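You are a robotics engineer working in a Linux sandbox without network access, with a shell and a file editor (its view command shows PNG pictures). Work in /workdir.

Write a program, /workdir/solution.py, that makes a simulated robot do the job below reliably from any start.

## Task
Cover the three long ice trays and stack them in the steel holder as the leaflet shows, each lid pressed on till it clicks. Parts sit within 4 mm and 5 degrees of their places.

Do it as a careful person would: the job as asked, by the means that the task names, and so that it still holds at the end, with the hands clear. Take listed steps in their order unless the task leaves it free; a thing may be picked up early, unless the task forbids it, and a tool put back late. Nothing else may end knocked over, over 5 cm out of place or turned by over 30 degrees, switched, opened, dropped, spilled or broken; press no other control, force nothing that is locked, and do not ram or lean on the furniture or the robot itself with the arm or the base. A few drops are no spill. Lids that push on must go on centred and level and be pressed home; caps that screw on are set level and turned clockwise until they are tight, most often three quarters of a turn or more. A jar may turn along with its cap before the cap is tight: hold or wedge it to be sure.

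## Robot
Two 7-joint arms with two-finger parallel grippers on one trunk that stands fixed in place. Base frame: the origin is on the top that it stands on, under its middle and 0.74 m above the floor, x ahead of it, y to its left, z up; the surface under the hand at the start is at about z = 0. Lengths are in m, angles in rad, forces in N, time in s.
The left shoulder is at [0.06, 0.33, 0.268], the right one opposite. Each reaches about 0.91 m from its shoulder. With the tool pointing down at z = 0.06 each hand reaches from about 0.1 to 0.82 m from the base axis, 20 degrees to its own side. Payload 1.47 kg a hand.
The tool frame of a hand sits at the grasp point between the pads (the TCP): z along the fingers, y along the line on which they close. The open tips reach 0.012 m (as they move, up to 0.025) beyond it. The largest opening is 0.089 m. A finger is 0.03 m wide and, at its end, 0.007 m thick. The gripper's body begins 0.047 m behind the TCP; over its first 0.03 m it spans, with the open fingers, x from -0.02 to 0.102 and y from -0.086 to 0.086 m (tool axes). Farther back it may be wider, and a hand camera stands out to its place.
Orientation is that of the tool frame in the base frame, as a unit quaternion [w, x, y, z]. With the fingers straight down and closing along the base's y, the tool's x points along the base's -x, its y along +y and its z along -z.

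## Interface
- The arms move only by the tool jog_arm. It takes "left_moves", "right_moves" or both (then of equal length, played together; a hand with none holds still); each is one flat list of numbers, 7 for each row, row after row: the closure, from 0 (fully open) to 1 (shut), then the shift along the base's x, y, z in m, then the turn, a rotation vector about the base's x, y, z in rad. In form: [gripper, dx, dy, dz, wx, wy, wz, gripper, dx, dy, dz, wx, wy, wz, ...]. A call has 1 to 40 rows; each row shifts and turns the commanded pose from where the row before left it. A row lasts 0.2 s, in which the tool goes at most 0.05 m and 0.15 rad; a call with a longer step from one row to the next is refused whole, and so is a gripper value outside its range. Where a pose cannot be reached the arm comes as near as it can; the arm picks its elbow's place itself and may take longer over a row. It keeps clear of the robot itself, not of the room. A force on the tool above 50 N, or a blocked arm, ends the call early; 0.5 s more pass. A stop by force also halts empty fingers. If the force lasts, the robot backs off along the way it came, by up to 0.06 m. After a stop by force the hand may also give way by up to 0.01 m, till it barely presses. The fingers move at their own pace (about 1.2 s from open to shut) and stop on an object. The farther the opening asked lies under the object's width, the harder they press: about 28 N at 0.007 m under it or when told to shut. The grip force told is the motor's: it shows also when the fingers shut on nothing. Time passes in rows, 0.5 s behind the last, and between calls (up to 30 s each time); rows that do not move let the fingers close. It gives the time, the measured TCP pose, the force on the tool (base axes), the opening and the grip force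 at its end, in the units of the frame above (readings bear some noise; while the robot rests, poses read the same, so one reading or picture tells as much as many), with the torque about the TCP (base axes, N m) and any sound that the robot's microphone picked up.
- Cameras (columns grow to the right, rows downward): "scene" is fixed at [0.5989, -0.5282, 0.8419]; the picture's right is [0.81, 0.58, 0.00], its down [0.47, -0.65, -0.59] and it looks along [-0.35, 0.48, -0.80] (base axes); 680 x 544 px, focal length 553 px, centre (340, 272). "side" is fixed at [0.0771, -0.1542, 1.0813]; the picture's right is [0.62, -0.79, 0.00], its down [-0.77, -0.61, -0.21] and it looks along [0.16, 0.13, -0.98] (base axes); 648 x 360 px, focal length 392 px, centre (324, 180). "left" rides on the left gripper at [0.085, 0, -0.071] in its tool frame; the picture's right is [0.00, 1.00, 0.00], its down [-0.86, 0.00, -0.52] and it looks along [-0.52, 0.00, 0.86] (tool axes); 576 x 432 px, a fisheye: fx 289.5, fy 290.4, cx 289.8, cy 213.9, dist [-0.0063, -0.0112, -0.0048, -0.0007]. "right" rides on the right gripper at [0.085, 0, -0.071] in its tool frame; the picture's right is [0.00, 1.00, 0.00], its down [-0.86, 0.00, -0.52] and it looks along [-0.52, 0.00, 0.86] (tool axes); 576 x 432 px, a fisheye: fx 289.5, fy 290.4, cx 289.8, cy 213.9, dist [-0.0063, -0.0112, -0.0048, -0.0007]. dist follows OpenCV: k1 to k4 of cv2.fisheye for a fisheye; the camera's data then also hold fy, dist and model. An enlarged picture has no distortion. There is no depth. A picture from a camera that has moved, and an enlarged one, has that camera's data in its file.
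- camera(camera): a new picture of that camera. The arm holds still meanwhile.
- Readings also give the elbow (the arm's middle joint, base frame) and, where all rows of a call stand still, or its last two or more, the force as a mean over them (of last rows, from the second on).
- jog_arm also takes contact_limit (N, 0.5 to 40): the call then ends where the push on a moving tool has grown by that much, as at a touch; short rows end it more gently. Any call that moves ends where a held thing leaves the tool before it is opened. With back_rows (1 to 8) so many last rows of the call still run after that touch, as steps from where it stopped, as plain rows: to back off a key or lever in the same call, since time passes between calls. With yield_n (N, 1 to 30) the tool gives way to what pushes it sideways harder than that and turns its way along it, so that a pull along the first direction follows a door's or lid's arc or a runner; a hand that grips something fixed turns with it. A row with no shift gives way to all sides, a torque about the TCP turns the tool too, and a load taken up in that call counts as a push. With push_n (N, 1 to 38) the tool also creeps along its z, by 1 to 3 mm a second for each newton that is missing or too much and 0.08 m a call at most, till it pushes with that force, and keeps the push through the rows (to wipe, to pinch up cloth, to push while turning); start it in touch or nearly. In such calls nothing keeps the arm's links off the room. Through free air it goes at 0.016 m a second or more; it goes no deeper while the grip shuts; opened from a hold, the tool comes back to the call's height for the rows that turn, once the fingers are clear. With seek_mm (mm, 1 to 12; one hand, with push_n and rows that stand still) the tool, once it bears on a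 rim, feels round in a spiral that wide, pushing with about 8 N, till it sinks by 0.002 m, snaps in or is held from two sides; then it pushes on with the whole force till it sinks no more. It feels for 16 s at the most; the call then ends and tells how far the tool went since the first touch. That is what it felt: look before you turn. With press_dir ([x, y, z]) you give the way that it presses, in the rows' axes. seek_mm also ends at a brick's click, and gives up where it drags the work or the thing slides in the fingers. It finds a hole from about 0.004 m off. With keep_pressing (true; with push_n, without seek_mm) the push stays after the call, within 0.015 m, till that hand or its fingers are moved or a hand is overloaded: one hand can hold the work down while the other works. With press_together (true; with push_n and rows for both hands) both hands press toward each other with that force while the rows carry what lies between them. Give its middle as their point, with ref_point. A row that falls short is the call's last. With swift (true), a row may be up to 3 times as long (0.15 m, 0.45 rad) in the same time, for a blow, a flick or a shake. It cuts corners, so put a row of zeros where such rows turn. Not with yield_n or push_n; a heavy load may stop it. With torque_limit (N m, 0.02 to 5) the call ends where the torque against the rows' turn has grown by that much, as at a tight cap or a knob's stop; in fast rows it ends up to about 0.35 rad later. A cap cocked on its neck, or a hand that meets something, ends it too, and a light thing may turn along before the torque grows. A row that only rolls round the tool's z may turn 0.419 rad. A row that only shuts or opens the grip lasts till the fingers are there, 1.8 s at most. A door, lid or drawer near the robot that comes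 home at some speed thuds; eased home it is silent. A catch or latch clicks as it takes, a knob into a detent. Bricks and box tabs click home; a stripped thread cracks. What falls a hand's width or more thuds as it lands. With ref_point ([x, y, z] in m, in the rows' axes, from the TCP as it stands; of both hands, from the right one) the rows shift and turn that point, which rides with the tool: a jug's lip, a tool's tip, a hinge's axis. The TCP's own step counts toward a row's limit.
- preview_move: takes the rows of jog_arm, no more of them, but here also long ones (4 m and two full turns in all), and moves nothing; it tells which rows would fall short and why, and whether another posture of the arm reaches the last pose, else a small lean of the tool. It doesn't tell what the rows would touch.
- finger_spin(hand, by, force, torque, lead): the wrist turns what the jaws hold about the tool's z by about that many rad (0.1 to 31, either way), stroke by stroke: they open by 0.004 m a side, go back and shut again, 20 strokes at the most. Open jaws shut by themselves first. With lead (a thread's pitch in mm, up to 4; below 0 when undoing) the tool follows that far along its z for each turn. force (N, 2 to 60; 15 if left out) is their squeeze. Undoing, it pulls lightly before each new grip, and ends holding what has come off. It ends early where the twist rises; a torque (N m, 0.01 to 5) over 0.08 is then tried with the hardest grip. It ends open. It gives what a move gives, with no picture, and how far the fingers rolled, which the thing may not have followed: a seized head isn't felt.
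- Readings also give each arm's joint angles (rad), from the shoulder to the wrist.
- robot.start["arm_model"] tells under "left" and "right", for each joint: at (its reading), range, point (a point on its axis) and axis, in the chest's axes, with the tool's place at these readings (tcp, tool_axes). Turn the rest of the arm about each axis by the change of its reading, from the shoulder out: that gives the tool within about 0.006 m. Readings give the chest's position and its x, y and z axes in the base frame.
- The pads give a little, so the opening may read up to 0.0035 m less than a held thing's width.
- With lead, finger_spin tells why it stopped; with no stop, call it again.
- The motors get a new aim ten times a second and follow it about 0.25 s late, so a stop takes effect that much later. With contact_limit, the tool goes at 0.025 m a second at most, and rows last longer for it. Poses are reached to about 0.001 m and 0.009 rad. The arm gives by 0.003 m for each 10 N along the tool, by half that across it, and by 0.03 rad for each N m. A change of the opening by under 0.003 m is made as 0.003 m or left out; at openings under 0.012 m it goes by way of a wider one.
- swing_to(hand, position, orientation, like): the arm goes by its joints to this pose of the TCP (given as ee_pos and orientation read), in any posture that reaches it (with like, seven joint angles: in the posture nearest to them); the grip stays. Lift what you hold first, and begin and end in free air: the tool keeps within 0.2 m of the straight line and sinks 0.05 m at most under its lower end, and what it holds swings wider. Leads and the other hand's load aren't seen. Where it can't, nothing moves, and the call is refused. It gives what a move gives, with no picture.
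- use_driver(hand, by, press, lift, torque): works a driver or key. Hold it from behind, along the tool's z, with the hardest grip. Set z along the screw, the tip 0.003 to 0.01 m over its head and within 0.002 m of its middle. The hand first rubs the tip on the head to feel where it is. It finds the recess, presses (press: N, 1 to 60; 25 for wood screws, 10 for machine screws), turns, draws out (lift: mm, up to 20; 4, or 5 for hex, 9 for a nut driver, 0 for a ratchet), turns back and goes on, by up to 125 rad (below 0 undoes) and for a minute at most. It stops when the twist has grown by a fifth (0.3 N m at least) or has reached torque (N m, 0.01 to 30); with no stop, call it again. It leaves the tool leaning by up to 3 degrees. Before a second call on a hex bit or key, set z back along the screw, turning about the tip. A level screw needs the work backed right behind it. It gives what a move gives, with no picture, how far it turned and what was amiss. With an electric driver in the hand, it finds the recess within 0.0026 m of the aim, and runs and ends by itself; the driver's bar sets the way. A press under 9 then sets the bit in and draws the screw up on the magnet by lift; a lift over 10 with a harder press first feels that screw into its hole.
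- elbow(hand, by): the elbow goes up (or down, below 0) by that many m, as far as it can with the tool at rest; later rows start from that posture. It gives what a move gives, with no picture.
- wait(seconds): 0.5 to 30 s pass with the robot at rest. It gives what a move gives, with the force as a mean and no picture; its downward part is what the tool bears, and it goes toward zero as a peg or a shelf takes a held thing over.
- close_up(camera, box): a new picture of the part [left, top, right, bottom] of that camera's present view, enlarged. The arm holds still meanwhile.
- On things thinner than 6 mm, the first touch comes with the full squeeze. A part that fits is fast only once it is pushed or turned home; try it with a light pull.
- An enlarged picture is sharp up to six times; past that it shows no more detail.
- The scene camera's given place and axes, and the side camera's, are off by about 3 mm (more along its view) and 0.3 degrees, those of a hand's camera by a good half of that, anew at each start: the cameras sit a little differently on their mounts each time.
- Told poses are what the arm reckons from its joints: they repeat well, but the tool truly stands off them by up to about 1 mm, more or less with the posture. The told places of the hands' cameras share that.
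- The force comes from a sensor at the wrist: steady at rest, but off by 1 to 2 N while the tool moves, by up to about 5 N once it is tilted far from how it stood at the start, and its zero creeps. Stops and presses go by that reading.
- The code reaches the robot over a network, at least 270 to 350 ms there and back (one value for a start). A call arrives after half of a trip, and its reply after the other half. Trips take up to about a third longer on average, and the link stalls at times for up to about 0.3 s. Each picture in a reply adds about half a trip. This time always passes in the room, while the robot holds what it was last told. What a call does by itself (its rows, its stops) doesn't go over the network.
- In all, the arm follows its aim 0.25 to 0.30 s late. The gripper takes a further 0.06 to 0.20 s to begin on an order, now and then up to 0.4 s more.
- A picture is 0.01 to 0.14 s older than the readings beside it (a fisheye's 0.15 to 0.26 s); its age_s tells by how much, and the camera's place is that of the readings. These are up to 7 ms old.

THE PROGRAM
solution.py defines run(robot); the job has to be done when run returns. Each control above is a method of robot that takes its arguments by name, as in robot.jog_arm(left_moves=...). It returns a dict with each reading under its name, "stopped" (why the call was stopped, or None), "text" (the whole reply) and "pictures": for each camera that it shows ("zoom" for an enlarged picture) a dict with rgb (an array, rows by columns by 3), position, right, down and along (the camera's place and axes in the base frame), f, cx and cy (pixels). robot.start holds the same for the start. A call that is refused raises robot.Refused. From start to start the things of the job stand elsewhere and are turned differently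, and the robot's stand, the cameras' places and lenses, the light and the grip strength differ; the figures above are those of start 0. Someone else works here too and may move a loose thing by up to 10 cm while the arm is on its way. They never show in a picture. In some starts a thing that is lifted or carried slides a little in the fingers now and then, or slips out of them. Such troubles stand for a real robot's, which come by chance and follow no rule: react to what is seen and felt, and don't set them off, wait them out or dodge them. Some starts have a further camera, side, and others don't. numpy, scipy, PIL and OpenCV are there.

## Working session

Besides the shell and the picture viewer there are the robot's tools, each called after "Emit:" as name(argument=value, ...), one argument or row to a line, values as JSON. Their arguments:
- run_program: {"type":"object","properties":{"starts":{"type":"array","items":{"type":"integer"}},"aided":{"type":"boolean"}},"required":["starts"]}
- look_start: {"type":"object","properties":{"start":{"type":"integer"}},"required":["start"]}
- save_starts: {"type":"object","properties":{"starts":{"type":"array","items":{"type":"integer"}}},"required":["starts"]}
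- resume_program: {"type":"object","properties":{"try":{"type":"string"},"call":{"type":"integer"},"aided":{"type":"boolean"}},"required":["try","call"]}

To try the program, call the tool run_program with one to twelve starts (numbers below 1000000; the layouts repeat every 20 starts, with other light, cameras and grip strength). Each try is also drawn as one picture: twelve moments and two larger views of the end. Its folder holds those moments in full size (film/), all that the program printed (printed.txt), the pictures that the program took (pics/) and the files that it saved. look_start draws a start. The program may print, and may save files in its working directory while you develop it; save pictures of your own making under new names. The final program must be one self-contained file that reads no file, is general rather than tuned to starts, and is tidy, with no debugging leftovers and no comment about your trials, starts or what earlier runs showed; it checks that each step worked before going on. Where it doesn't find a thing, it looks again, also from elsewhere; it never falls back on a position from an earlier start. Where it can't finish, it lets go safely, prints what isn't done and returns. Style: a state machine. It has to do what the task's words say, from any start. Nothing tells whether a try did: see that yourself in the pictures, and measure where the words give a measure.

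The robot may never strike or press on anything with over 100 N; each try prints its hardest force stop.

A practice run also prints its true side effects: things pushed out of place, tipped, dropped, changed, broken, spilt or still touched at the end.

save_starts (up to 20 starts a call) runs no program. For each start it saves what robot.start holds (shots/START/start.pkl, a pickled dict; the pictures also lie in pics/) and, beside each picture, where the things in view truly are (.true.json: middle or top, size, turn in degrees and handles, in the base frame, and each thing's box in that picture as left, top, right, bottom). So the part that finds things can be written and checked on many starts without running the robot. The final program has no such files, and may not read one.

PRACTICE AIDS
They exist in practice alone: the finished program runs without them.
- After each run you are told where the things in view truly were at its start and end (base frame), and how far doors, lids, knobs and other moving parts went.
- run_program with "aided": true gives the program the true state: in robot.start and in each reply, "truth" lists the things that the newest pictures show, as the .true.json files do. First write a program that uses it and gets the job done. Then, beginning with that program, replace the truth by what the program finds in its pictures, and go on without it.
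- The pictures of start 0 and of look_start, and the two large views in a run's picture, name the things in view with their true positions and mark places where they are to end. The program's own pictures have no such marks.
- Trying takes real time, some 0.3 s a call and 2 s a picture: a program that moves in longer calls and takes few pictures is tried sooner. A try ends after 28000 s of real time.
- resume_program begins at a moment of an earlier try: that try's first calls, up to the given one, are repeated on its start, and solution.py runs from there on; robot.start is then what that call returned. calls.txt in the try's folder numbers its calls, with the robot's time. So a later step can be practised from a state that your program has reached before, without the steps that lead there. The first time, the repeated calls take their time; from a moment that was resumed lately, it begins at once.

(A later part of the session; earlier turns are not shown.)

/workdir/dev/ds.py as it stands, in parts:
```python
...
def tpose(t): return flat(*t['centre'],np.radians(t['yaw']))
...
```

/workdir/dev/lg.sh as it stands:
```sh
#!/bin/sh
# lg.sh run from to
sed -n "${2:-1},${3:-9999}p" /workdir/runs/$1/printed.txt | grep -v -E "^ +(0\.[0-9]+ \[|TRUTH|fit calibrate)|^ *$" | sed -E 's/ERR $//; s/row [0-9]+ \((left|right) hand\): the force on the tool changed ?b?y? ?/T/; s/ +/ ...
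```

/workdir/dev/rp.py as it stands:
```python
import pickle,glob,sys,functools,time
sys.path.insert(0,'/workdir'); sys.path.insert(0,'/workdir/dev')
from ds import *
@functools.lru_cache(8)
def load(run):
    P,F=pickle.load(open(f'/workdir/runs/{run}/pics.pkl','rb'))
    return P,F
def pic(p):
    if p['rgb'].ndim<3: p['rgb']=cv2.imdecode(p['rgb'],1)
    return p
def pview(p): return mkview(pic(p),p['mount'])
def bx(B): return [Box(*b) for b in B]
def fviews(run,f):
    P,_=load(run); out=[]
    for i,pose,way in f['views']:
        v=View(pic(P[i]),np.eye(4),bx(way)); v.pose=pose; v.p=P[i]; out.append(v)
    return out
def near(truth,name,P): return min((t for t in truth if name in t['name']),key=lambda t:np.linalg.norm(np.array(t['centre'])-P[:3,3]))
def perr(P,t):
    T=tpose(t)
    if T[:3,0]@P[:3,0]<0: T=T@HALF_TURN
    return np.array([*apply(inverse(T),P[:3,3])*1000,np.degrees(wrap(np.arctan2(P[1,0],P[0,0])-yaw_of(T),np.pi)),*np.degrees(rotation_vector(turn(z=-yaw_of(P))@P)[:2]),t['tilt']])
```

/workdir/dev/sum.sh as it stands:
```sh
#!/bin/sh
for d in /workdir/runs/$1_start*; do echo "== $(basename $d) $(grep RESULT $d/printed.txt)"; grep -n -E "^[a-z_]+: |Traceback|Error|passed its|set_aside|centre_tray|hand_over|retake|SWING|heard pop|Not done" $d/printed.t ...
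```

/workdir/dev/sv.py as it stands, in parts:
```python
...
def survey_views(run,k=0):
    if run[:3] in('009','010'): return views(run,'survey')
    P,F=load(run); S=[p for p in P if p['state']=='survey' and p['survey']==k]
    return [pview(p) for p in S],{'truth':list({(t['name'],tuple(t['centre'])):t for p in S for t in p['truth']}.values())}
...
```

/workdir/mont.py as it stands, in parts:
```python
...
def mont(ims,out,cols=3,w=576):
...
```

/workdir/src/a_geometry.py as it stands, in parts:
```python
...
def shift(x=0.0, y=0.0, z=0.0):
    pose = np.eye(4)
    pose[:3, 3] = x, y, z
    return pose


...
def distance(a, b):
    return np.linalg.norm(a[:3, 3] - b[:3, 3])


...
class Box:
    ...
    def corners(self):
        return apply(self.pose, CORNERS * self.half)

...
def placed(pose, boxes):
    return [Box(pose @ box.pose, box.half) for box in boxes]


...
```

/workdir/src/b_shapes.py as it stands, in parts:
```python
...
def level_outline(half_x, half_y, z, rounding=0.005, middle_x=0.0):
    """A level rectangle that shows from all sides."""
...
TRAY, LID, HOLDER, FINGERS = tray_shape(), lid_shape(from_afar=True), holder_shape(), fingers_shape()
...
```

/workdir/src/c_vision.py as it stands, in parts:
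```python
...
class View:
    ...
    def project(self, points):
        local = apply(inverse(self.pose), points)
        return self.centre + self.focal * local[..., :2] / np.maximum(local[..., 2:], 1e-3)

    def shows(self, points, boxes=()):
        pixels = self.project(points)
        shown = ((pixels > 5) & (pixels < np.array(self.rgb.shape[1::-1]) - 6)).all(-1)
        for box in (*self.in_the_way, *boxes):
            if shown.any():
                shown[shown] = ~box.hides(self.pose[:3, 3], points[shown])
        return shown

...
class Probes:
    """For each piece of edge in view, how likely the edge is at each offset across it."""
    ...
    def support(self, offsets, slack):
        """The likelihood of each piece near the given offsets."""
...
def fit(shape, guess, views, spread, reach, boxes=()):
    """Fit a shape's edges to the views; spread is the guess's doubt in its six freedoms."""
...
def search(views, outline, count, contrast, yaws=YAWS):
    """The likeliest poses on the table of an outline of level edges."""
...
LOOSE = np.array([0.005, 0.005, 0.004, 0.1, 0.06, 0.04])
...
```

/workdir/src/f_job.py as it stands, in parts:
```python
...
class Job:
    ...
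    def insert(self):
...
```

Emit:
run_program(
  starts=[40,41,42,43,44,45,46,47],
  aided=true,
)

```text
start 40: the program ran to its end; ended at 1284 s after 798 calls; force stops 0; side effects: none; picture: runs/028_start40/film.png
truly, at the start (base frame, m): steel freezer holder middle [0.349, 0.049, 0.065], turned 84.0 degrees; long black ice tray middle [0.333, 0.313, 0.028], turned -94.0 degrees; long red ice tray middle [0.415, 0.307, 0.028], turned -94.0 degrees; long teal ice tray middle [0.25, 0.318, 0.028], turned -94.0 degrees; long milky lid middle [0.224, -0.212, 0.015], turned 92.0 degrees; long milky lid middle [0.353, -0.271, 0.022], turned -79.0 degrees; long milky lid middle [0.435, -0.256, 0.022], turned -79.0 degrees; ice tray leaflet middle [0.62, 0.007, 0.133], turned -89.0 degrees; blue lid board middle [0.353, -0.271, 0.008], turned -79.0 degrees; blue tray board middle [0.333, 0.313, 0.006], turned -94.0 degrees
truly, at the end (base frame, m): steel freezer holder middle [0.349, 0.048, 0.065], turned 84.0 degrees; long black ice tray middle [0.349, 0.048, 0.028], turned -96.0 degrees; long red ice tray middle [0.349, 0.048, 0.071], turned -96.0 degrees; long teal ice tray middle [0.348, 0.047, 0.113], turned 84.0 degrees; long milky lid middle [0.348, 0.047, 0.132], turned 85.0 degrees; long milky lid middle [0.349, 0.048, 0.089], turned -96.0 degrees; long milky lid middle [0.349, 0.048, 0.047], turned -96.0 degrees; blue tray board middle [0.333, 0.313, 0.006], turned -94.0 degrees; blue lid board middle [0.353, -0.271, 0.008], turned -79.0 degrees

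start 41: the program ran to its end; ended at 802 s after 473 calls; force stops 0; side effects: none; picture: runs/028_start41/film.png
truly, at the start (base frame, m): steel freezer holder middle [0.323, 0.095, 0.065], turned -95.0 degrees; long black ice tray middle [0.264, 0.381, 0.028], turned -97.0 degrees; long red ice tray middle [0.346, 0.371, 0.028], turned -97.0 degrees; long teal ice tray middle [0.181, 0.39, 0.028], turned -97.0 degrees; long milky lid middle [0.175, -0.121, 0.014], turned 54.0 degrees; long milky lid middle [0.294, -0.21, 0.022], turned -98.0 degrees; long milky lid middle [0.376, -0.221, 0.022], turned -98.0 degrees; blue lid board middle [0.294, -0.21, 0.008], turned -98.0 degrees; ice tray leaflet middle [0.565, 0.105, 0.133], turned -89.0 degrees; blue tray board middle [0.264, 0.381, 0.006], turned -97.0 degrees
truly, at the end (base frame, m): steel freezer holder middle [0.324, 0.096, 0.065], turned -95.0 degrees; long black ice tray middle [0.324, 0.096, 0.028], turned -95.0 degrees; long red ice tray middle [0.325, 0.096, 0.071], turned 85.0 degrees; long teal ice tray middle [0.325, 0.096, 0.113], turned 85.0 degrees; long milky lid middle [0.325, 0.096, 0.132], turned 85.0 degrees; long milky lid middle [0.325, 0.096, 0.089], turned -95.0 degrees; long milky lid middle [0.324, 0.096, 0.047], turned -95.0 degrees; blue tray board middle [0.264, 0.381, 0.006], turned -97.0 degrees; blue lid board middle [0.295, -0.212, 0.008], turned -98.0 degrees

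start 42: the program ran to its end; ended at 1266 s after 808 calls; force stops 0; side effects: none; picture: runs/028_start42/film.png
truly, at the start (base frame, m): steel freezer holder middle [0.377, -0.014, 0.065], turned 38.0 degrees; long black ice tray middle [0.365, 0.247, 0.028], turned -95.0 degrees; long red ice tray middle [0.447, 0.24, 0.028], turned -95.0 degrees; long teal ice tray middle [0.282, 0.254, 0.028], turned -95.0 degrees; long milky lid middle [0.231, -0.253, 0.02], turned -60.0 degrees; long milky lid middle [0.347, -0.331, 0.02], turned 95.0 degrees; long milky lid middle [0.445, -0.222, 0.019], turned 104.0 degrees; blue lid board middle [0.338, -0.294, 0.008], turned -88.0 degrees; blue tray board middle [0.365, 0.247, 0.006], turned -95.0 degrees; ice tray leaflet middle [0.615, -0.02, 0.133], turned -90.0 degrees
truly, at the end (base frame, m): steel freezer holder middle [0.375, -0.015, 0.065], turned 39.0 degrees; long black ice tray middle [0.375, -0.014, 0.028], turned 39.0 degrees; long red ice tray middle [0.375, -0.015, 0.071], turned -141.0 degrees; long teal ice tray middle [0.375, -0.016, 0.113], turned -141.0 degrees; long milky lid middle [0.375, -0.015, 0.089], turned -141.0 degrees; long milky lid middle [0.375, -0.014, 0.047], turned 39.0 degrees; long milky lid middle [0.433, -0.041, 0.012], turned -142.0 degrees; blue lid board middle [0.338, -0.294, 0.008], turned -88.0 degrees; blue tray board middle [0.364, 0.247, 0.006], turned -95.0 degrees

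start 43: the program ran to its end; ended at 1179 s after 777 calls; force stops 0; side effects: stack black was dropped, not set down; stack red was dropped, not set down; picture: runs/028_start43/film.png
truly, at the start (base frame, m): steel freezer holder middle [0.327, 0.034, 0.065], turned -41.0 degrees; long black ice tray middle [0.307, 0.314, 0.028], turned -103.0 degrees; long red ice tray middle [0.388, 0.295, 0.028], turned -103.0 degrees; long teal ice tray middle [0.227, 0.333, 0.028], turned -103.0 degrees; long milky lid middle [0.228, -0.231, 0.019], turned 117.0 degrees; long milky lid middle [0.357, -0.247, 0.022], turned -87.0 degrees; long milky lid middle [0.446, -0.179, 0.019], turned 87.0 degrees; blue tray board middle [0.307, 0.314, 0.006], turned -103.0 degrees; ice tray leaflet middle [0.609, 0.023, 0.133], turned -92.0 degrees; blue lid board middle [0.357, -0.247, 0.008], turned -87.0 degrees
truly, at the end (base frame, m): steel freezer holder middle [0.326, 0.033, 0.065], turned -40.0 degrees; long black ice tray middle [0.327, 0.033, 0.028], turned -40.0 degrees; long red ice tray middle [0.326, 0.033, 0.071], turned -40.0 degrees; long teal ice tray middle [0.227, 0.333, 0.028], turned -103.0 degrees; long milky lid middle [0.326, 0.035, 0.12], turned 140.0 degrees; long milky lid middle [0.327, 0.033, 0.047], turned -40.0 degrees; long milky lid middle [0.349, 0.091, 0.067], turned -167.0 degrees; blue tray board middle [0.307, 0.314, 0.006], turned -103.0 degrees; blue lid board middle [0.352, -0.247, 0.008], turned -86.0 degrees

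start 44: the program ran to its end; ended at 1074 s after 648 calls; force stops 0; side effects: none; picture: runs/028_start44/film.png
truly, at the start (base frame, m): steel freezer holder middle [0.308, -0.026, 0.065], turned 168.0 degrees; long black ice tray middle [0.333, 0.236, 0.028], turned -101.0 degrees; long red ice tray middle [0.415, 0.221, 0.028], turned -101.0 degrees; long teal ice tray middle [0.252, 0.252, 0.028], turned -101.0 degrees; long milky lid middle [0.227, -0.259, 0.019], turned -111.0 degrees; long milky lid middle [0.34, -0.318, 0.022], turned -88.0 degrees; long milky lid middle [0.423, -0.314, 0.022], turned -88.0 degrees; ice tray leaflet middle [0.614, -0.097, 0.133], turned -93.0 degrees; blue tray board middle [0.333, 0.236, 0.006], turned -101.0 degrees; blue lid board middle [0.34, -0.318, 0.008], turned -88.0 degrees
truly, at the end (base frame, m): steel freezer holder middle [0.308, -0.026, 0.065], turned 168.0 degrees; long black ice tray middle [0.309, -0.026, 0.028], turned -12.0 degrees; long red ice tray middle [0.309, -0.026, 0.071], turned -12.0 degrees; long teal ice tray middle [0.309, -0.025, 0.113], turned 168.0 degrees; long milky lid middle [0.309, -0.025, 0.132], turned -12.0 degrees; long milky lid middle [0.309, -0.026, 0.047], turned 168.0 degrees; long milky lid middle [0.309, -0.026, 0.089], turned 168.0 degrees; blue lid board middle [0.34, -0.318, 0.008], turned -88.0 degrees; blue tray board middle [0.333, 0.236, 0.006], turned -101.0 degrees

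start 45: the program ran to its end; ended at 1378 s after 936 calls; force stops 0; side effects: none; picture: runs/028_start45/film.png
truly, at the start (base frame, m): steel freezer holder middle [0.278, 0.051, 0.065], turned 111.0 degrees; long black ice tray middle [0.348, 0.339, 0.028], turned -76.0 degrees; long red ice tray middle [0.428, 0.359, 0.028], turned -76.0 degrees; long teal ice tray middle [0.267, 0.319, 0.028], turned -76.0 degrees; long milky lid middle [0.217, -0.254, 0.017], turned 26.0 degrees; long milky lid middle [0.351, -0.255, 0.022], turned -101.0 degrees; long milky lid middle [0.433, -0.271, 0.022], turned -101.0 degrees; blue lid board middle [0.351, -0.255, 0.008], turned -101.0 degrees; ice tray leaflet middle [0.623, 0.03, 0.133], turned -90.0 degrees; blue tray board middle [0.348, 0.339, 0.006], turned -76.0 degrees
truly, at the end (base frame, m): steel freezer holder middle [0.278, 0.051, 0.065], turned 111.0 degrees; long black ice tray middle [0.279, 0.051, 0.028], turned -69.0 degrees; long red ice tray middle [0.279, 0.052, 0.071], turned -69.0 degrees; long teal ice tray middle [0.28, 0.052, 0.113], turned -69.0 degrees; long milky lid middle [0.28, 0.052, 0.132], turned -69.0 degrees; long milky lid middle [0.279, 0.051, 0.047], turned -69.0 degrees; long milky lid middle [0.279, 0.052, 0.089], turned -69.0 degrees; blue tray board middle [0.348, 0.339, 0.006], turned -76.0 degrees; blue lid board middle [0.351, -0.255, 0.008], turned -101.0 degrees

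start 46: the program ran to its end; ended at 1206 s after 832 calls; force stops 0; side effects: none; picture: runs/028_start46/film.png
truly, at the start (base frame, m): steel freezer holder middle [0.376, 0.046, 0.065], turned -12.0 degrees; long black ice tray middle [0.307, 0.32, 0.028], turned -114.0 degrees; long red ice tray middle [0.382, 0.286, 0.028], turned -114.0 degrees; long teal ice tray middle [0.231, 0.355, 0.028], turned -114.0 degrees; long milky lid middle [0.266, -0.291, 0.022], turned -78.0 degrees; long milky lid middle [0.347, -0.286, 0.022], turned 98.0 degrees; long milky lid middle [0.435, -0.27, 0.022], turned 92.0 degrees; ice tray leaflet middle [0.619, 0.025, 0.133], turned -92.0 degrees; blue lid board middle [0.347, -0.274, 0.008], turned -78.0 degrees; blue tray board middle [0.307, 0.32, 0.006], turned -114.0 degrees
truly, at the end (base frame, m): steel freezer holder middle [0.376, 0.046, 0.065], turned -12.0 degrees; long black ice tray middle [0.376, 0.046, 0.028], turned 168.0 degrees; long red ice tray middle [0.376, 0.045, 0.071], turned 168.0 degrees; long teal ice tray middle [0.375, 0.044, 0.113], turned -12.0 degrees; long milky lid middle [0.376, 0.046, 0.047], turned 168.0 degrees; long milky lid middle [0.376, 0.045, 0.089], turned -12.0 degrees; long milky lid middle [0.378, 0.058, 0.138], turned -20.0 degrees; blue tray board middle [0.307, 0.32, 0.006], turned -114.0 degrees; blue lid board middle [0.347, -0.274, 0.008], turned -78.0 degrees

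start 47: the program ran to its end; ended at 1085 s after 726 calls; force stops 0; side effects: stack red was dropped, not set down; stack teal was dropped, not set down; picture: runs/028_start47/film.png
truly, at the start (base frame, m): steel freezer holder middle [0.319, 0.085, 0.065], turned -138.0 degrees; long black ice tray middle [0.372, 0.396, 0.028], turned -91.0 degrees; long red ice tray middle [0.455, 0.395, 0.028], turned -91.0 degrees; long teal ice tray middle [0.289, 0.397, 0.028], turned -91.0 degrees; long milky lid middle [0.233, -0.249, 0.022], turned -81.0 degrees; long milky lid middle [0.316, -0.237, 0.022], turned -81.0 degrees; long milky lid middle [0.432, -0.285, 0.016], turned 94.0 degrees; ice tray leaflet middle [0.615, 0.039, 0.133], turned -89.0 degrees; blue lid board middle [0.316, -0.237, 0.008], turned -81.0 degrees; blue tray board middle [0.372, 0.396, 0.006], turned -91.0 degrees
truly, at the end (base frame, m): steel freezer holder middle [0.44, 0.323, 0.065], turned -83.0 degrees; long black ice tray middle [0.439, 0.322, 0.028], turned -82.0 degrees; long red ice tray middle [0.44, 0.323, 0.071], turned -83.0 degrees; long teal ice tray middle [0.248, 0.268, 0.02], turned 113.0 degrees; long milky lid middle [0.232, -0.249, 0.022], turned -82.0 degrees; long milky lid middle [0.439, 0.322, 0.047], turned -83.0 degrees; long milky lid middle [0.44, 0.323, 0.089], turned -83.0 degrees; blue tray board middle [0.34, 0.531, 0.006], turned -76.0 degrees; blue lid board middle [0.314, -0.237, 0.008], turned -82.0 degrees
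```

```bash
cd /workdir; dev/sum.sh 028 24
```

```text
== 028_start40 RESULT 6 setbacks 7 cpu 216
71:170] centre_tray 2|108:inject: teal tray pick [([0.173, 0.316, 0.02], 180)]|109:pick: SLIP|126:approach: the teal tray is not where it was|144:approach: the teal tray is not where it was|161:approach: the teal tray is not where it was|179:approach: the teal tray is not where it was|197:553] hand_over 4|228:inject: teal tray carry [([0.374, -0.148, 0.031], 176)]|229:carry: SLIP|247:647] hand_over 4|320:inject: lid insert [([0.348, 0.048, 0.133], 0), ([0.349, 0.048, 0.089], 0), ([0.348, 0.048, 0.047], 0)]|321:insert: SLIP|
== 028_start41 RESULT 6 setbacks 2 cpu 86
104:inject: teal tray pick [([0.233, 0.388, 0.032], 90)]|105:pick: SLIP|123:291] hand_over 4|147:hand_over: the teal tray does not show in the hand as it should|149:295] set_aside 4|167:372] hand_over 4|173:394] hand_over 4|
== 028_start42 RESULT 5 setbacks 8 cpu 183
28:inject: black tray carry [([0.283, 0.113, 0.032], 99)]|29:carry: SLIP|51:145] hand_over 0|56:hand_over: SLIP|78:225] hand_over 0|84:247] hand_over 0|115:carry: SLIP|131:329] retake 0|132:333] hand_over 0|138:355] hand_over 0|161:inject: lid carry [([0.231, -0.253, 0.02], 4), ([0.347, -0.331, 0.02], 4), ([0.434, -0.04, 0.012], 171)]|162:carry: SLIP|180:press_lid: there is no lid on the tray|206:inject: lid insert [([0.231, -0.253, 0.02], 4), ([0.376, -0.013, 0.048], 0), ([0.434, -0.04, 0.012], 171)]|207:insert: SLIP|297:plan: no lid is to be seen|308:plan: no lid is to be seen|310:Not done: lid|
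== 028_start43 RESULT 3 setbacks 8 cpu 181
26:inject: black tray carry [([0.266, 0.176, 0.025], 165)]|27:carry: SLIP|49:139] hand_over 0|95:hand_over: the black tray does not show in the hand as it should|97:143] set_aside 0|120:219] hand_over 0|151:carry: the black tray has shifted too far in the fingers|153:247] set_aside 0|220:inject: red tray insert [([0.326, 0.034, 0.071], 0)]|221:insert: SLIP|235:479] retake 2|236:483] hand_over 2|249:508] centre_tray 2|268:inject: lid carry [([0.222, -0.233, 0.018], 13), ([0.327, 0.033, 0.047], 0), ([0.321, 0.045, 0.117], 13)]|269:carry: SLIP|288:615] retake 3|289:retake: SLIP|307:press_lid: there is no lid on the tray|352:inject: lid carry [([0.325, 0.035, 0.119], 15), ([0.327, 0.033, 0.047], 0), ([0.35, 0.092, 0.067], 40)]|353:carry: SLIP|356:Not done: lid, teal tray, lid|
== 028_start44 RESULT 6 setbacks 4 cpu 131
43:pick: SLIP|133:inject: teal tray insert [([0.31, -0.028, 0.113], 0)]|134:insert: SLIP|153:385] hand_over 4|155:hand_over: SLIP|173:452] hand_over 4|179:474] hand_over 4|224:hand_over: the teal tray does not show in the hand as it should|226:476] set_aside 4|244:549] hand_over 4|
== 028_start45 RESULT 6 setbacks 7 cpu 127
44:inject: lid carry [([0.217, -0.254, 0.017], 7), ([0.351, -0.255, 0.022], 0), ([0.446, -0.145, 0.017], 6)]|45:carry: SLIP|64:press_lid: there is no lid on the tray|109:inject: red tray pick [([0.431, 0.357, 0.028], 0)]|110:pick: SLIP|189:inject: lid carry [([0.187, -0.071, 0.007], 180), ([0.279, 0.052, 0.047], 0), ([0.279, 0.052, 0.089], 0)]|190:carry: SLIP|206:press_lid: there is no lid on the tray|228:inject: lid insert [([0.284, 0.053, 0.138], 177), ([0.279, 0.052, 0.047], 0), ([0.279, 0.052, 0.089], 0)]|229:insert: SLIP|251:716] retake 5|265:757] retake 5|266:761] hand_over 5|272:hand_over: SLIP|303:874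] retake 5|304:878] hand_over 5|
== 028_start46 RESULT 5 setbacks 8 cpu 123
29:insert: SLIP|153:inject: lid carry [([0.376, 0.047, 0.047], 0), ([0.376, 0.046, 0.089], 0), ([0.353, -0.09, 0.013], 176)]|154:carry: SLIP|168:press_lid: there is no lid on the tray|197:inject: lid carry [([0.376, 0.047, 0.047], 0), ([0.376, 0.046, 0.089], 0), ([0.378, 0.059, 0.138], 177)]|198:carry: SLIP|215:587] retake 5|217:retake: SLIP|234:669] retake 5|235:retake: SLIP|252:751] retake 5|253:retake: SLIP|270:829] retake 5|271:retake: the lid does not go onto its seat|273:Not done: lid|
== 028_start47 RESULT 4 setbacks 8 cpu 154
46:insert: SLIP|80:inject: red tray carry [([0.32, 0.086, 0.071], 0)]|81:carry: SLIP|95:272] retake 2|96:276] hand_over 2|142:hand_over: the red tray does not show in the hand as it should|144:280] set_aside 2|172:inject: red tray insert [([0.439, 0.323, 0.071], 0)]|173:insert: SLIP|187:422] retake 2|188:426] hand_over 2|229:carry: SLIP|246:press_lid: there is no lid on the tray|269:inject: lid carry [([0.232, -0.249, 0.022], 0), ([0.439, 0.322, 0.047], 0), ([0.44, 0.323, 0.09], 0)]|270:carry: SLIP|300:inject: teal tray carry [([0.248, 0.268, 0.02], 180)]|301:carry: SLIP|304:Not done: teal tray, lid|
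```

```bash
cd /workdir; L(){ echo "--- $1"; dev/lg.sh 028_start$1 $2 $3 190 | grep -v -E "parked|^ (lid) 0|recover [0-9]"; }; L 47 95 160 | head -24;  L 40 110 126 | head; L 40 186 200; L 41 110 147; L 44 153 156;  L 44 173 224; L 43 34 95; L 43 120 151
```

```text
--- 47
[417s call 272] retake 2
[432s call 276] hand_over 2
 fit fit_held 0.62 moved [ 2.3 -0.5 8.7 0.3 2.9 0.3] ERR [38.4 5.1 60.1 4.1 2.9 69. ] x44
hand_over: the red tray does not show in the hand as it should
[438s call 280] set_aside 2
 jog {'contact_limit': 4} T z 0.1352 F [ 0.3 -0.3 -3.1] 0.0467 27.9
 jog {'contact_limit': 4} T z 0.1330 F [ 0.9 -0.3 -3.3] 0.0467 27.4
 jog {'contact_limit': 4} T z 0.1324 F [ 0.4 -0.1 -3.1] 0.0467 27.3
[461s call 291] survey 2
 red tray 0.81 [290.4 224.5 19.1] [ 0.4 -0.5 -0.9 -0.4 0. 0. ]
 teal tray 0.72 [260.2 509.7 27.1] [-0.3 -0.1 -0.9 -0.4 0. 0. ]
--- 40
[406s call 244] survey 4
 teal tray ON_SIDE 0.52 [187.4 308. 37.1] [ -7. -15. 17.1 0.1 0.9 180. ]
[450s call 292] plan 4
 grasp left off [-45. 0. -8.1] lean -0.30 open 0.061 True ON_SIDE strain 0.95
[478s call 294] sight_holder 4
[482s call 296] approach 4
 fit approach 0.35 moved [ 0.2 12.6 -0. -0. 0. 0. ] ERR [ -6.8 -2.3 16.9 0.1 1. 180. ]
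approach: the teal tray is not where it was
--- 40
 teal tray ON_SIDE 0.49 [187.4 307.5 37.7] [ -7.5 -14.9 17.7 0.1 1.3 180. ]
[835s call 542] plan 4
 grasp left off [-45. 0. -8.1] lean -0.30 open 0.061 True ON_SIDE strain 0.96
[864s call 544] sight_holder 4
[868s call 546] approach 4
 fit approach 0.39 moved [-0.1 12.7 -0. -0. 0. 0.2] ERR [ -7.5 -2.3 17.4 0.3 1.3 180. ]
[876s call 549] pick 4
[885s call 553] hand_over 4
--- 41
 teal tray ON_SIDE 0.80 [232.5 389.5 29.7] [ 1.4 0.7 -2.3 0.3 1.1 90. ]
[431s call 280] plan 4
 grasp left off [-45. 0. 12.] lean -0.00 open 0.061 True ON_SIDE strain 0.36
[460s call 282] sight_holder 4
[464s call 284] approach 4
 fit approach 0.68 moved [-3.8 -1.4 0.2 0. 0.1 0. ] ERR [-2.4 -0.7 -2. 0.4 1.1 90. ]
[476s call 287] pick 4
[485s call 291] hand_over 4
 fit fit_held 0.47 moved [-0.8 -0. 0.9 0. -0.2 -0. ] ERR [-1.6 0.7 -6.7 0.3 28.7 91. ] x22
hand_over: the teal tray does not show in the hand as it should
--- 44
[620s call 385] hand_over 4
 jog {} row 22 (left hand): the held thing left the tool; t | heard thud, thud z 0.2608 F [0.3 0.2 0. ] 0.0281 1.1
hand_over: the part slipped out of the fingers
--- 44
[731s call 452] hand_over 4
 fit fit_held 0.88 moved [ 4.1 0.1 -0.3 -0.1 -2.3 0.1] ERR [-0.5 -0.1 -0.7 0.1 25.3 89. ] x1
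[784s call 474] hand_over 4
 fit fit_held 0.48 moved [-0. -0.6 -2.4 0.4 0.4 0.1] ERR [ 2.2 -0.2 -2.3 -0.3 3.2 177. ] x44
hand_over: the teal tray does not show in the hand as it should
--- 43
 red tray 0.79 [390.4 294.3 27.5] [ 1.4 -0.1 -0.5 0. 0. 0. ]
 teal tray 0.75 [226.4 333.7 27.4] [ 0.5 0.7 -0.6 -0.3 0. 0. ]
 black tray UPTURNED 0.59 [265.3 176.3 22.7] [ 0.8 -0.1 -2.3 -0.3 10.4 165. ]
[155s call 128] plan 0
 grasp left off [-13.9 0. 10.7] lean -0.15 open 0.069 True UPTURNED strain 0.70
[186s call 130] sight_holder 0
[189s call 132] approach 0
 fit approach 0.43 moved [-1.7 0.7 0.1 -0. 0. 0.1] ERR [ -0.9 0.6 -2.3 -0.2 10.4 165. ]
[200s call 135] pick 0
[209s call 139] hand_over 0
 fit fit_held 0.64 moved [-2.4 -0.1 9.1 0. -2.9 -0. ] ERR [ -5.8 -0.2 19.9 0.1 11.2 144. ] x44
hand_over: the black tray does not show in the hand as it should
--- 43
[346s call 219] hand_over 0
 fit fit_held 0.89 moved [-6.5 0.2 -5.6 -0.2 2.8 0.2] ERR [ -0.5 -0.3 -3.7 0.1 25.8 153. ] x23
[391s call 241] carry 0
 fit carry 0.72 moved [ 0.6 -0. 0. 0. -0. -0. ] ERR [ 0.4 -1.5 0. -0.3 0. 0. ]
 fit fit_held 0.92 moved [ 1.5 -0.1 -0.9 0.1 -3.8 -0.3] ERR [ 0.2 -0.1 0.2 -0.2 3.8 4. ] x1
carry: the black tray has shifted too far in the fingers
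```

```bash
cd /workdir/dev; cat > t5.py <<'E'
import sys; sys.path.insert(0,'/workdir/dev')
from sv import *
ims=[]
for s,c in ((47,280),(41,295),(44,476),(43,143),(40,299)):
    P,F=load(f'028_start{s}'); p=[p for p in P if p['call']<=c][-1]; ims.append(pic(p)['rgb'][...,::-1]); print(p['call'],p['state'])
V,T=survey_views('028_start40',1); t=near(T['truth'],'teal',shift())
for v in V:
    C=Box(tpose(t),np.array([.1,.04,.03])).corners()
    if v.shows(C).sum()>=4 and len(ims)<8:
        u=v.project(C); lo=np.maximum(u.min(0),0).astype(int); hi=u.max(0).astype(int); c=(lo+hi)//2; r=int(max(hi-lo)*.6)
        ims.append(cv2.getRectSubPix(np.ascontiguousarray(v.rgb[...,::-1]),(2*r,2*r),tuple(map(float,c))))
ims=[cv2.resize(i,(330,330)) for i in ims]
mont(ims,'/tmp/a.png',4,330)
E
python3 t5.py
```

```text
279 hand_over
294 hand_over
475 hand_over
142 hand_over
299 approach
```

View /tmp/a.png

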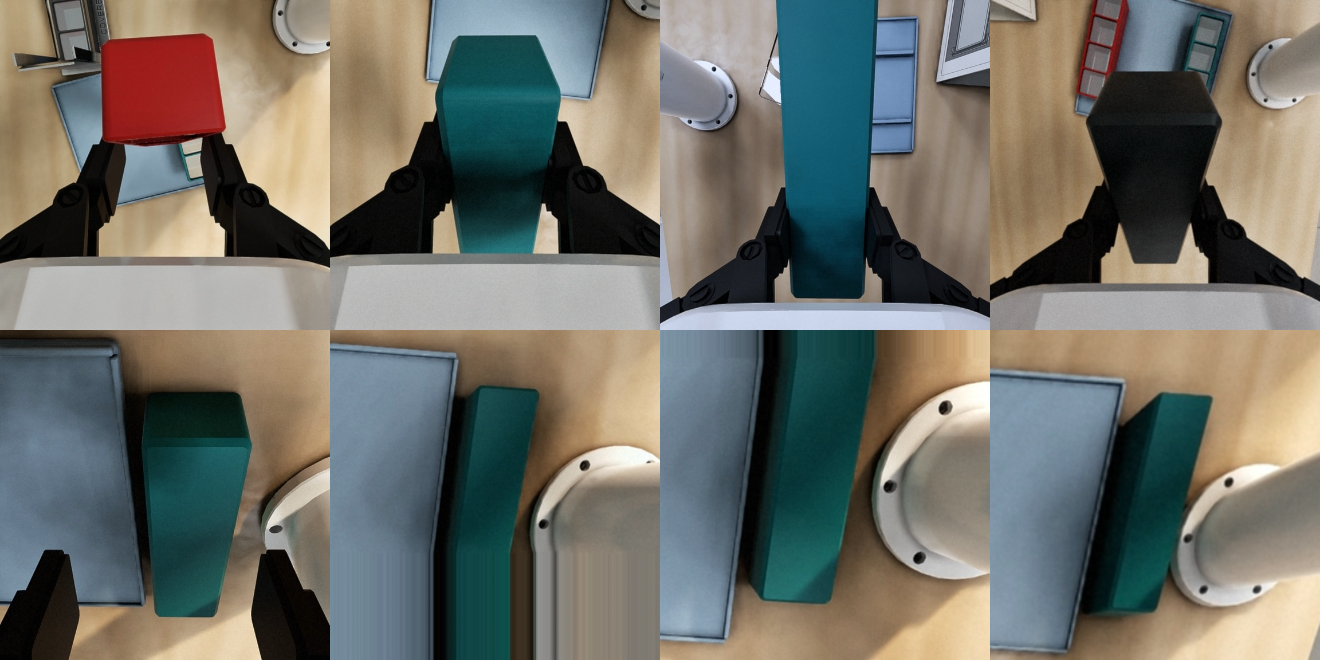

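```bash
cd /workdir; L(){ echo "--- $1"; dev/lg.sh 028_start$1 $2 $3 150 | grep -v -E "parked|^ (lid) 0|recover [0-9]"; }; L 46 207 217; L 43 279 289; L 43 299 307; L 45 241 275; L 42 51 56; cd dev; cat > t6.py <<'E'
import sys; sys.path.insert(0,'/workdir/dev')
from sv import *
ims=[]
for k in (6,7):
    V,T=survey_views('028_start42',k); t=near(T['truth'],'milky',shift(.434,-.04,.01)); H=near(T['truth'],'holder',shift()); HP=at=tpose(H)@shift(z=-.065)
    solid=placed(HP,HOLDER.boxes+[Box(shift(z=.07),np.array([.086,.026,.06]))])
    f=fit(LID,tpose(t),V,LOOSE,.014,solid); G=search(V,level_outline(0.087, 0.026, 0.023),60,.04)
    pr=Probes(LID,f.pose,V,.003,solid); su=pr.support(np.zeros(len(pr.sides)),.001)
    print(f.score,perr(f.pose,t),[i for i,g in enumerate(G) if distance(g,tpose(t))<.025],[(int((pr.sides==s).sum()),round(su[pr.sides==s].mean(),2)) for s in set(pr.sides)])
    for v in V:
        C=Box(tpose(t),np.array([.1,.04,.01])).corners()
        if v.shows(C).sum()>=6 and len(ims)<(k-5)*4:
            u=v.project(C); lo=np.maximum(u.min(0),0).astype(int); hi=u.max(0).astype(int); c=(lo+hi)//2; r=int(max(hi-lo)*.6)
            ims.append(cv2.getRectSubPix(np.ascontiguousarray(v.rgb[...,::-1]),(2*r,2*r),tuple(map(float,c))))
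mont(ims,'/tmp/a.png',4,300)
E
python3 t6.py
```

```text
--- 46
[813s call 566] search_holder 5
[834s call 570] press_lid 5
 jog {'contact_limit': 3} T z 0.1595 [ 0.5 1.7 15. ] F [0.1 0.1 0.9] 0.044 0.1
 jog {'contact_limit': 3} T z 0.1595 [ 0.2 1.5 15. ] F [ 0.1 -0.2 0.6] 0.044 0.0
 jog {'contact_limit': 3} T z 0.1714 [ 0.8 1.1 26.9] F [0.4 0.4 1.1] 0.02 0.2
 jog {'contact_limit': 3} T z 0.1712 [ 0.5 1.5 26.7] F [ 0.4 -0.4 0.7] 0.02 0.1
[864s call 587] retake 5
 jog {'contact_limit': 4} T z 0.1581 F [ 0. -0.3 1. ] 0.074 0.0
retake: the part slipped out of the fingers
--- 43
[916s call 596] search_holder 3
[935s call 600] press_lid 3
 jog {'contact_limit': 3} T z 0.1459 [-0.5 2.5 43.9] F [-0.2 -0.2 1.2] 0.0435 0.1
 jog {'contact_limit': 3} T z 0.1460 [-0.7 1.6 44. ] F [-0.6 -0.5 1.5] 0.0435 0.1
 jog {'contact_limit': 3} T z 0.1483 [ 0.1 1.4 46.3] F [-0.2 -0.4 1.1] 0.0195 0.8
 jog {'contact_limit': 3} T z 0.1482 [-0. 1.4 46.2] F [ 0.3 -0.3 1.1] 0.0195 0.1
[959s call 615] retake 3
retake: the part slipped out of the fingers
--- 43
[1024s call 676] search_holder 3
[1045s call 680] press_lid 3
 jog {'contact_limit': 3} T z 0.1308 [ 0.1 0.3 28.8] F [ 1. 0.3 -0.1] 0.044 0.4
 jog {'contact_limit': 3} T z 0.1306 [-0.3 0.3 28.6] F [0.9 0.2 0.3] 0.044 0.4
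 jog {'contact_limit': 3} T z 0.1159 [-0.5 1.5 13.9] F [ 0.3 -0.2 0.4] 0.02 0.1
 jog {'contact_limit': 3} T z 0.1158 [-0.1 1.5 13.8] F [0.6 0.3 0.7] 0.02 0.3
press_lid: there is no lid on the tray
--- 45
 jog {'contact_limit': 3} T z 0.1688 [ 0.5 2.2 24.3] F [1.3 0.6 0. ] 0.0437 0.1
 jog {'contact_limit': 3} T z 0.1593 [ 0.6 2.1 14.8] F [1.3 0.9 0.9] 0.0437 0.1
 jog {'contact_limit': 3} T z 0.1635 [-0.5 2.7 19. ] F [1.1 0.8 0.4] 0.0199 0.3
 jog {'contact_limit': 3} T z 0.1635 [-0.8 2.6 19. ] F [1.1 0.6 0.5] 0.0195 0.0
 jog {'push_n': 10}  z 0.1634 [-0.9 2.5 18.9] F [ 1.1 -0.5 7.6] 0.0199 0.1
 jog {'push_n': 18}  z 0.1632 [-1. 2.3 18.7] F [-0.5 1.8 18.3] 0.0199 0.4
 jog {'push_n': 25}  z 0.1631 [-1.7 2.9 18.6] F [-0.4 3.8 24.7] 0.0199 0.2
 jog {'push_n': 32}  z 0.1630 [-2. 2.8 18.5] F [ 0.7 2.6 30.1] 0.0199 0.3
 jog {'push_n': 38}  z 0.1628 [-2.6 2.6 18.3] F [-0.7 3.6 38.4] 0.0199 1.9
[1035s call 716] retake 5
[1046s call 720] carry 5
 fit carry 0.78 moved [-0.1 0.5 0. -0. -0. -0. ] ERR [ 0.6 -0.1 0. -0.2 0. 0. ]
 fit fit_held 0.99 moved [-1.1 0.3 1.6 0.1 -0.1 0. ] ERR [ -0. 0. -1.5 -0.3 0.1 179. ] x1
[1055s call 731] insert 5
[1058s call 733] set_down 5
 jog {'contact_limit': 4} T z 0.1528 [-0.4 0. 9.9] F [1. 0.6 0.2] 0.053 27.9
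 jog {'contact_limit': 4} T z 0.1528 [-0.5 -0. 9.9] F [1.2 0.7 0.5] 0.053 27.6
[1067s call 740] press_lid 5
 jog {'contact_limit': 3} T z 0.1677 [-0.8 0.4 24.8] F [0.8 0.7 0.9] 0.0437 0.0
 jog {'contact_limit': 3} T z 0.1676 [-0.8 0.4 24.7] F [0.6 0.7 1.2] 0.0437 0.3
 jog {'contact_limit': 3} T z 0.1610 [-1.6 0.3 18.1] F [1.2 0.4 0.9] 0.0195 0.1
 jog {'contact_limit': 3} T z 0.1609 [-1.4 0.1 18. ] F [1.4 1.2 1. ] 0.0195 0.4
[1095s call 757] retake 5
[1106s call 761] hand_over 5
 fit fit_held 0.85 moved [-2.2 -0.5 -1. -0.1 -0.5 0.2] ERR [ -0.1 -0.3 -1.1 0.3 22.4 157. ] x1
 fit measure_tray 0.88 moved [-1.2 -1.6 -0.3 0.1 -0.4 0.1] ERR [ 0.6 -0.1 -0.3 -0.2 0.4 0. ]
 jog {} row 7 (left hand): the held thing left the tool; th | heard thud, thud z 0.3267 F [ 0.3 -0.2 0.8] 0.0378 0.0
hand_over: the part slipped out of the fingers
[1132s call 778] survey 5
--- 42
[216s call 145] hand_over 0
 fit fit_held 0.87 moved [ 1.8 -0.3 -0.2 0.3 0.2 0. ] ERR [ 1.4 0.2 -3. -0.1 23. 91. ] x1
 jog {} row 17 (left hand): the held thing left the tool; t | heard thud z 0.4826 F [ 0.1 1.7 -1. ] 0.0184 1.2
hand_over: the part slipped out of the fingers
0.5059234862013854 [ -0.23   1.9   -2.1   -0.11  -1.27  -0.64 171.  ] [3] [(17, np.float64(0.45)), (35, np.float64(0.52)), (7, np.float64(0.84)), (26, np.float64(0.63)), (10, np.float64(0.59)), (5, np.float64(0.45))]
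0.5684885809244418 [  2.26   3.01  -6.93   0.17  -5.45  -1.6  171.  ] [15, 17] [(6, np.float64(0.41)), (27, np.float64(0.72)), (1, np.float64(0.37)), (19, np.float64(0.84)), (6, np.float64(0.82)), (3, np.float64(0.71))]
```

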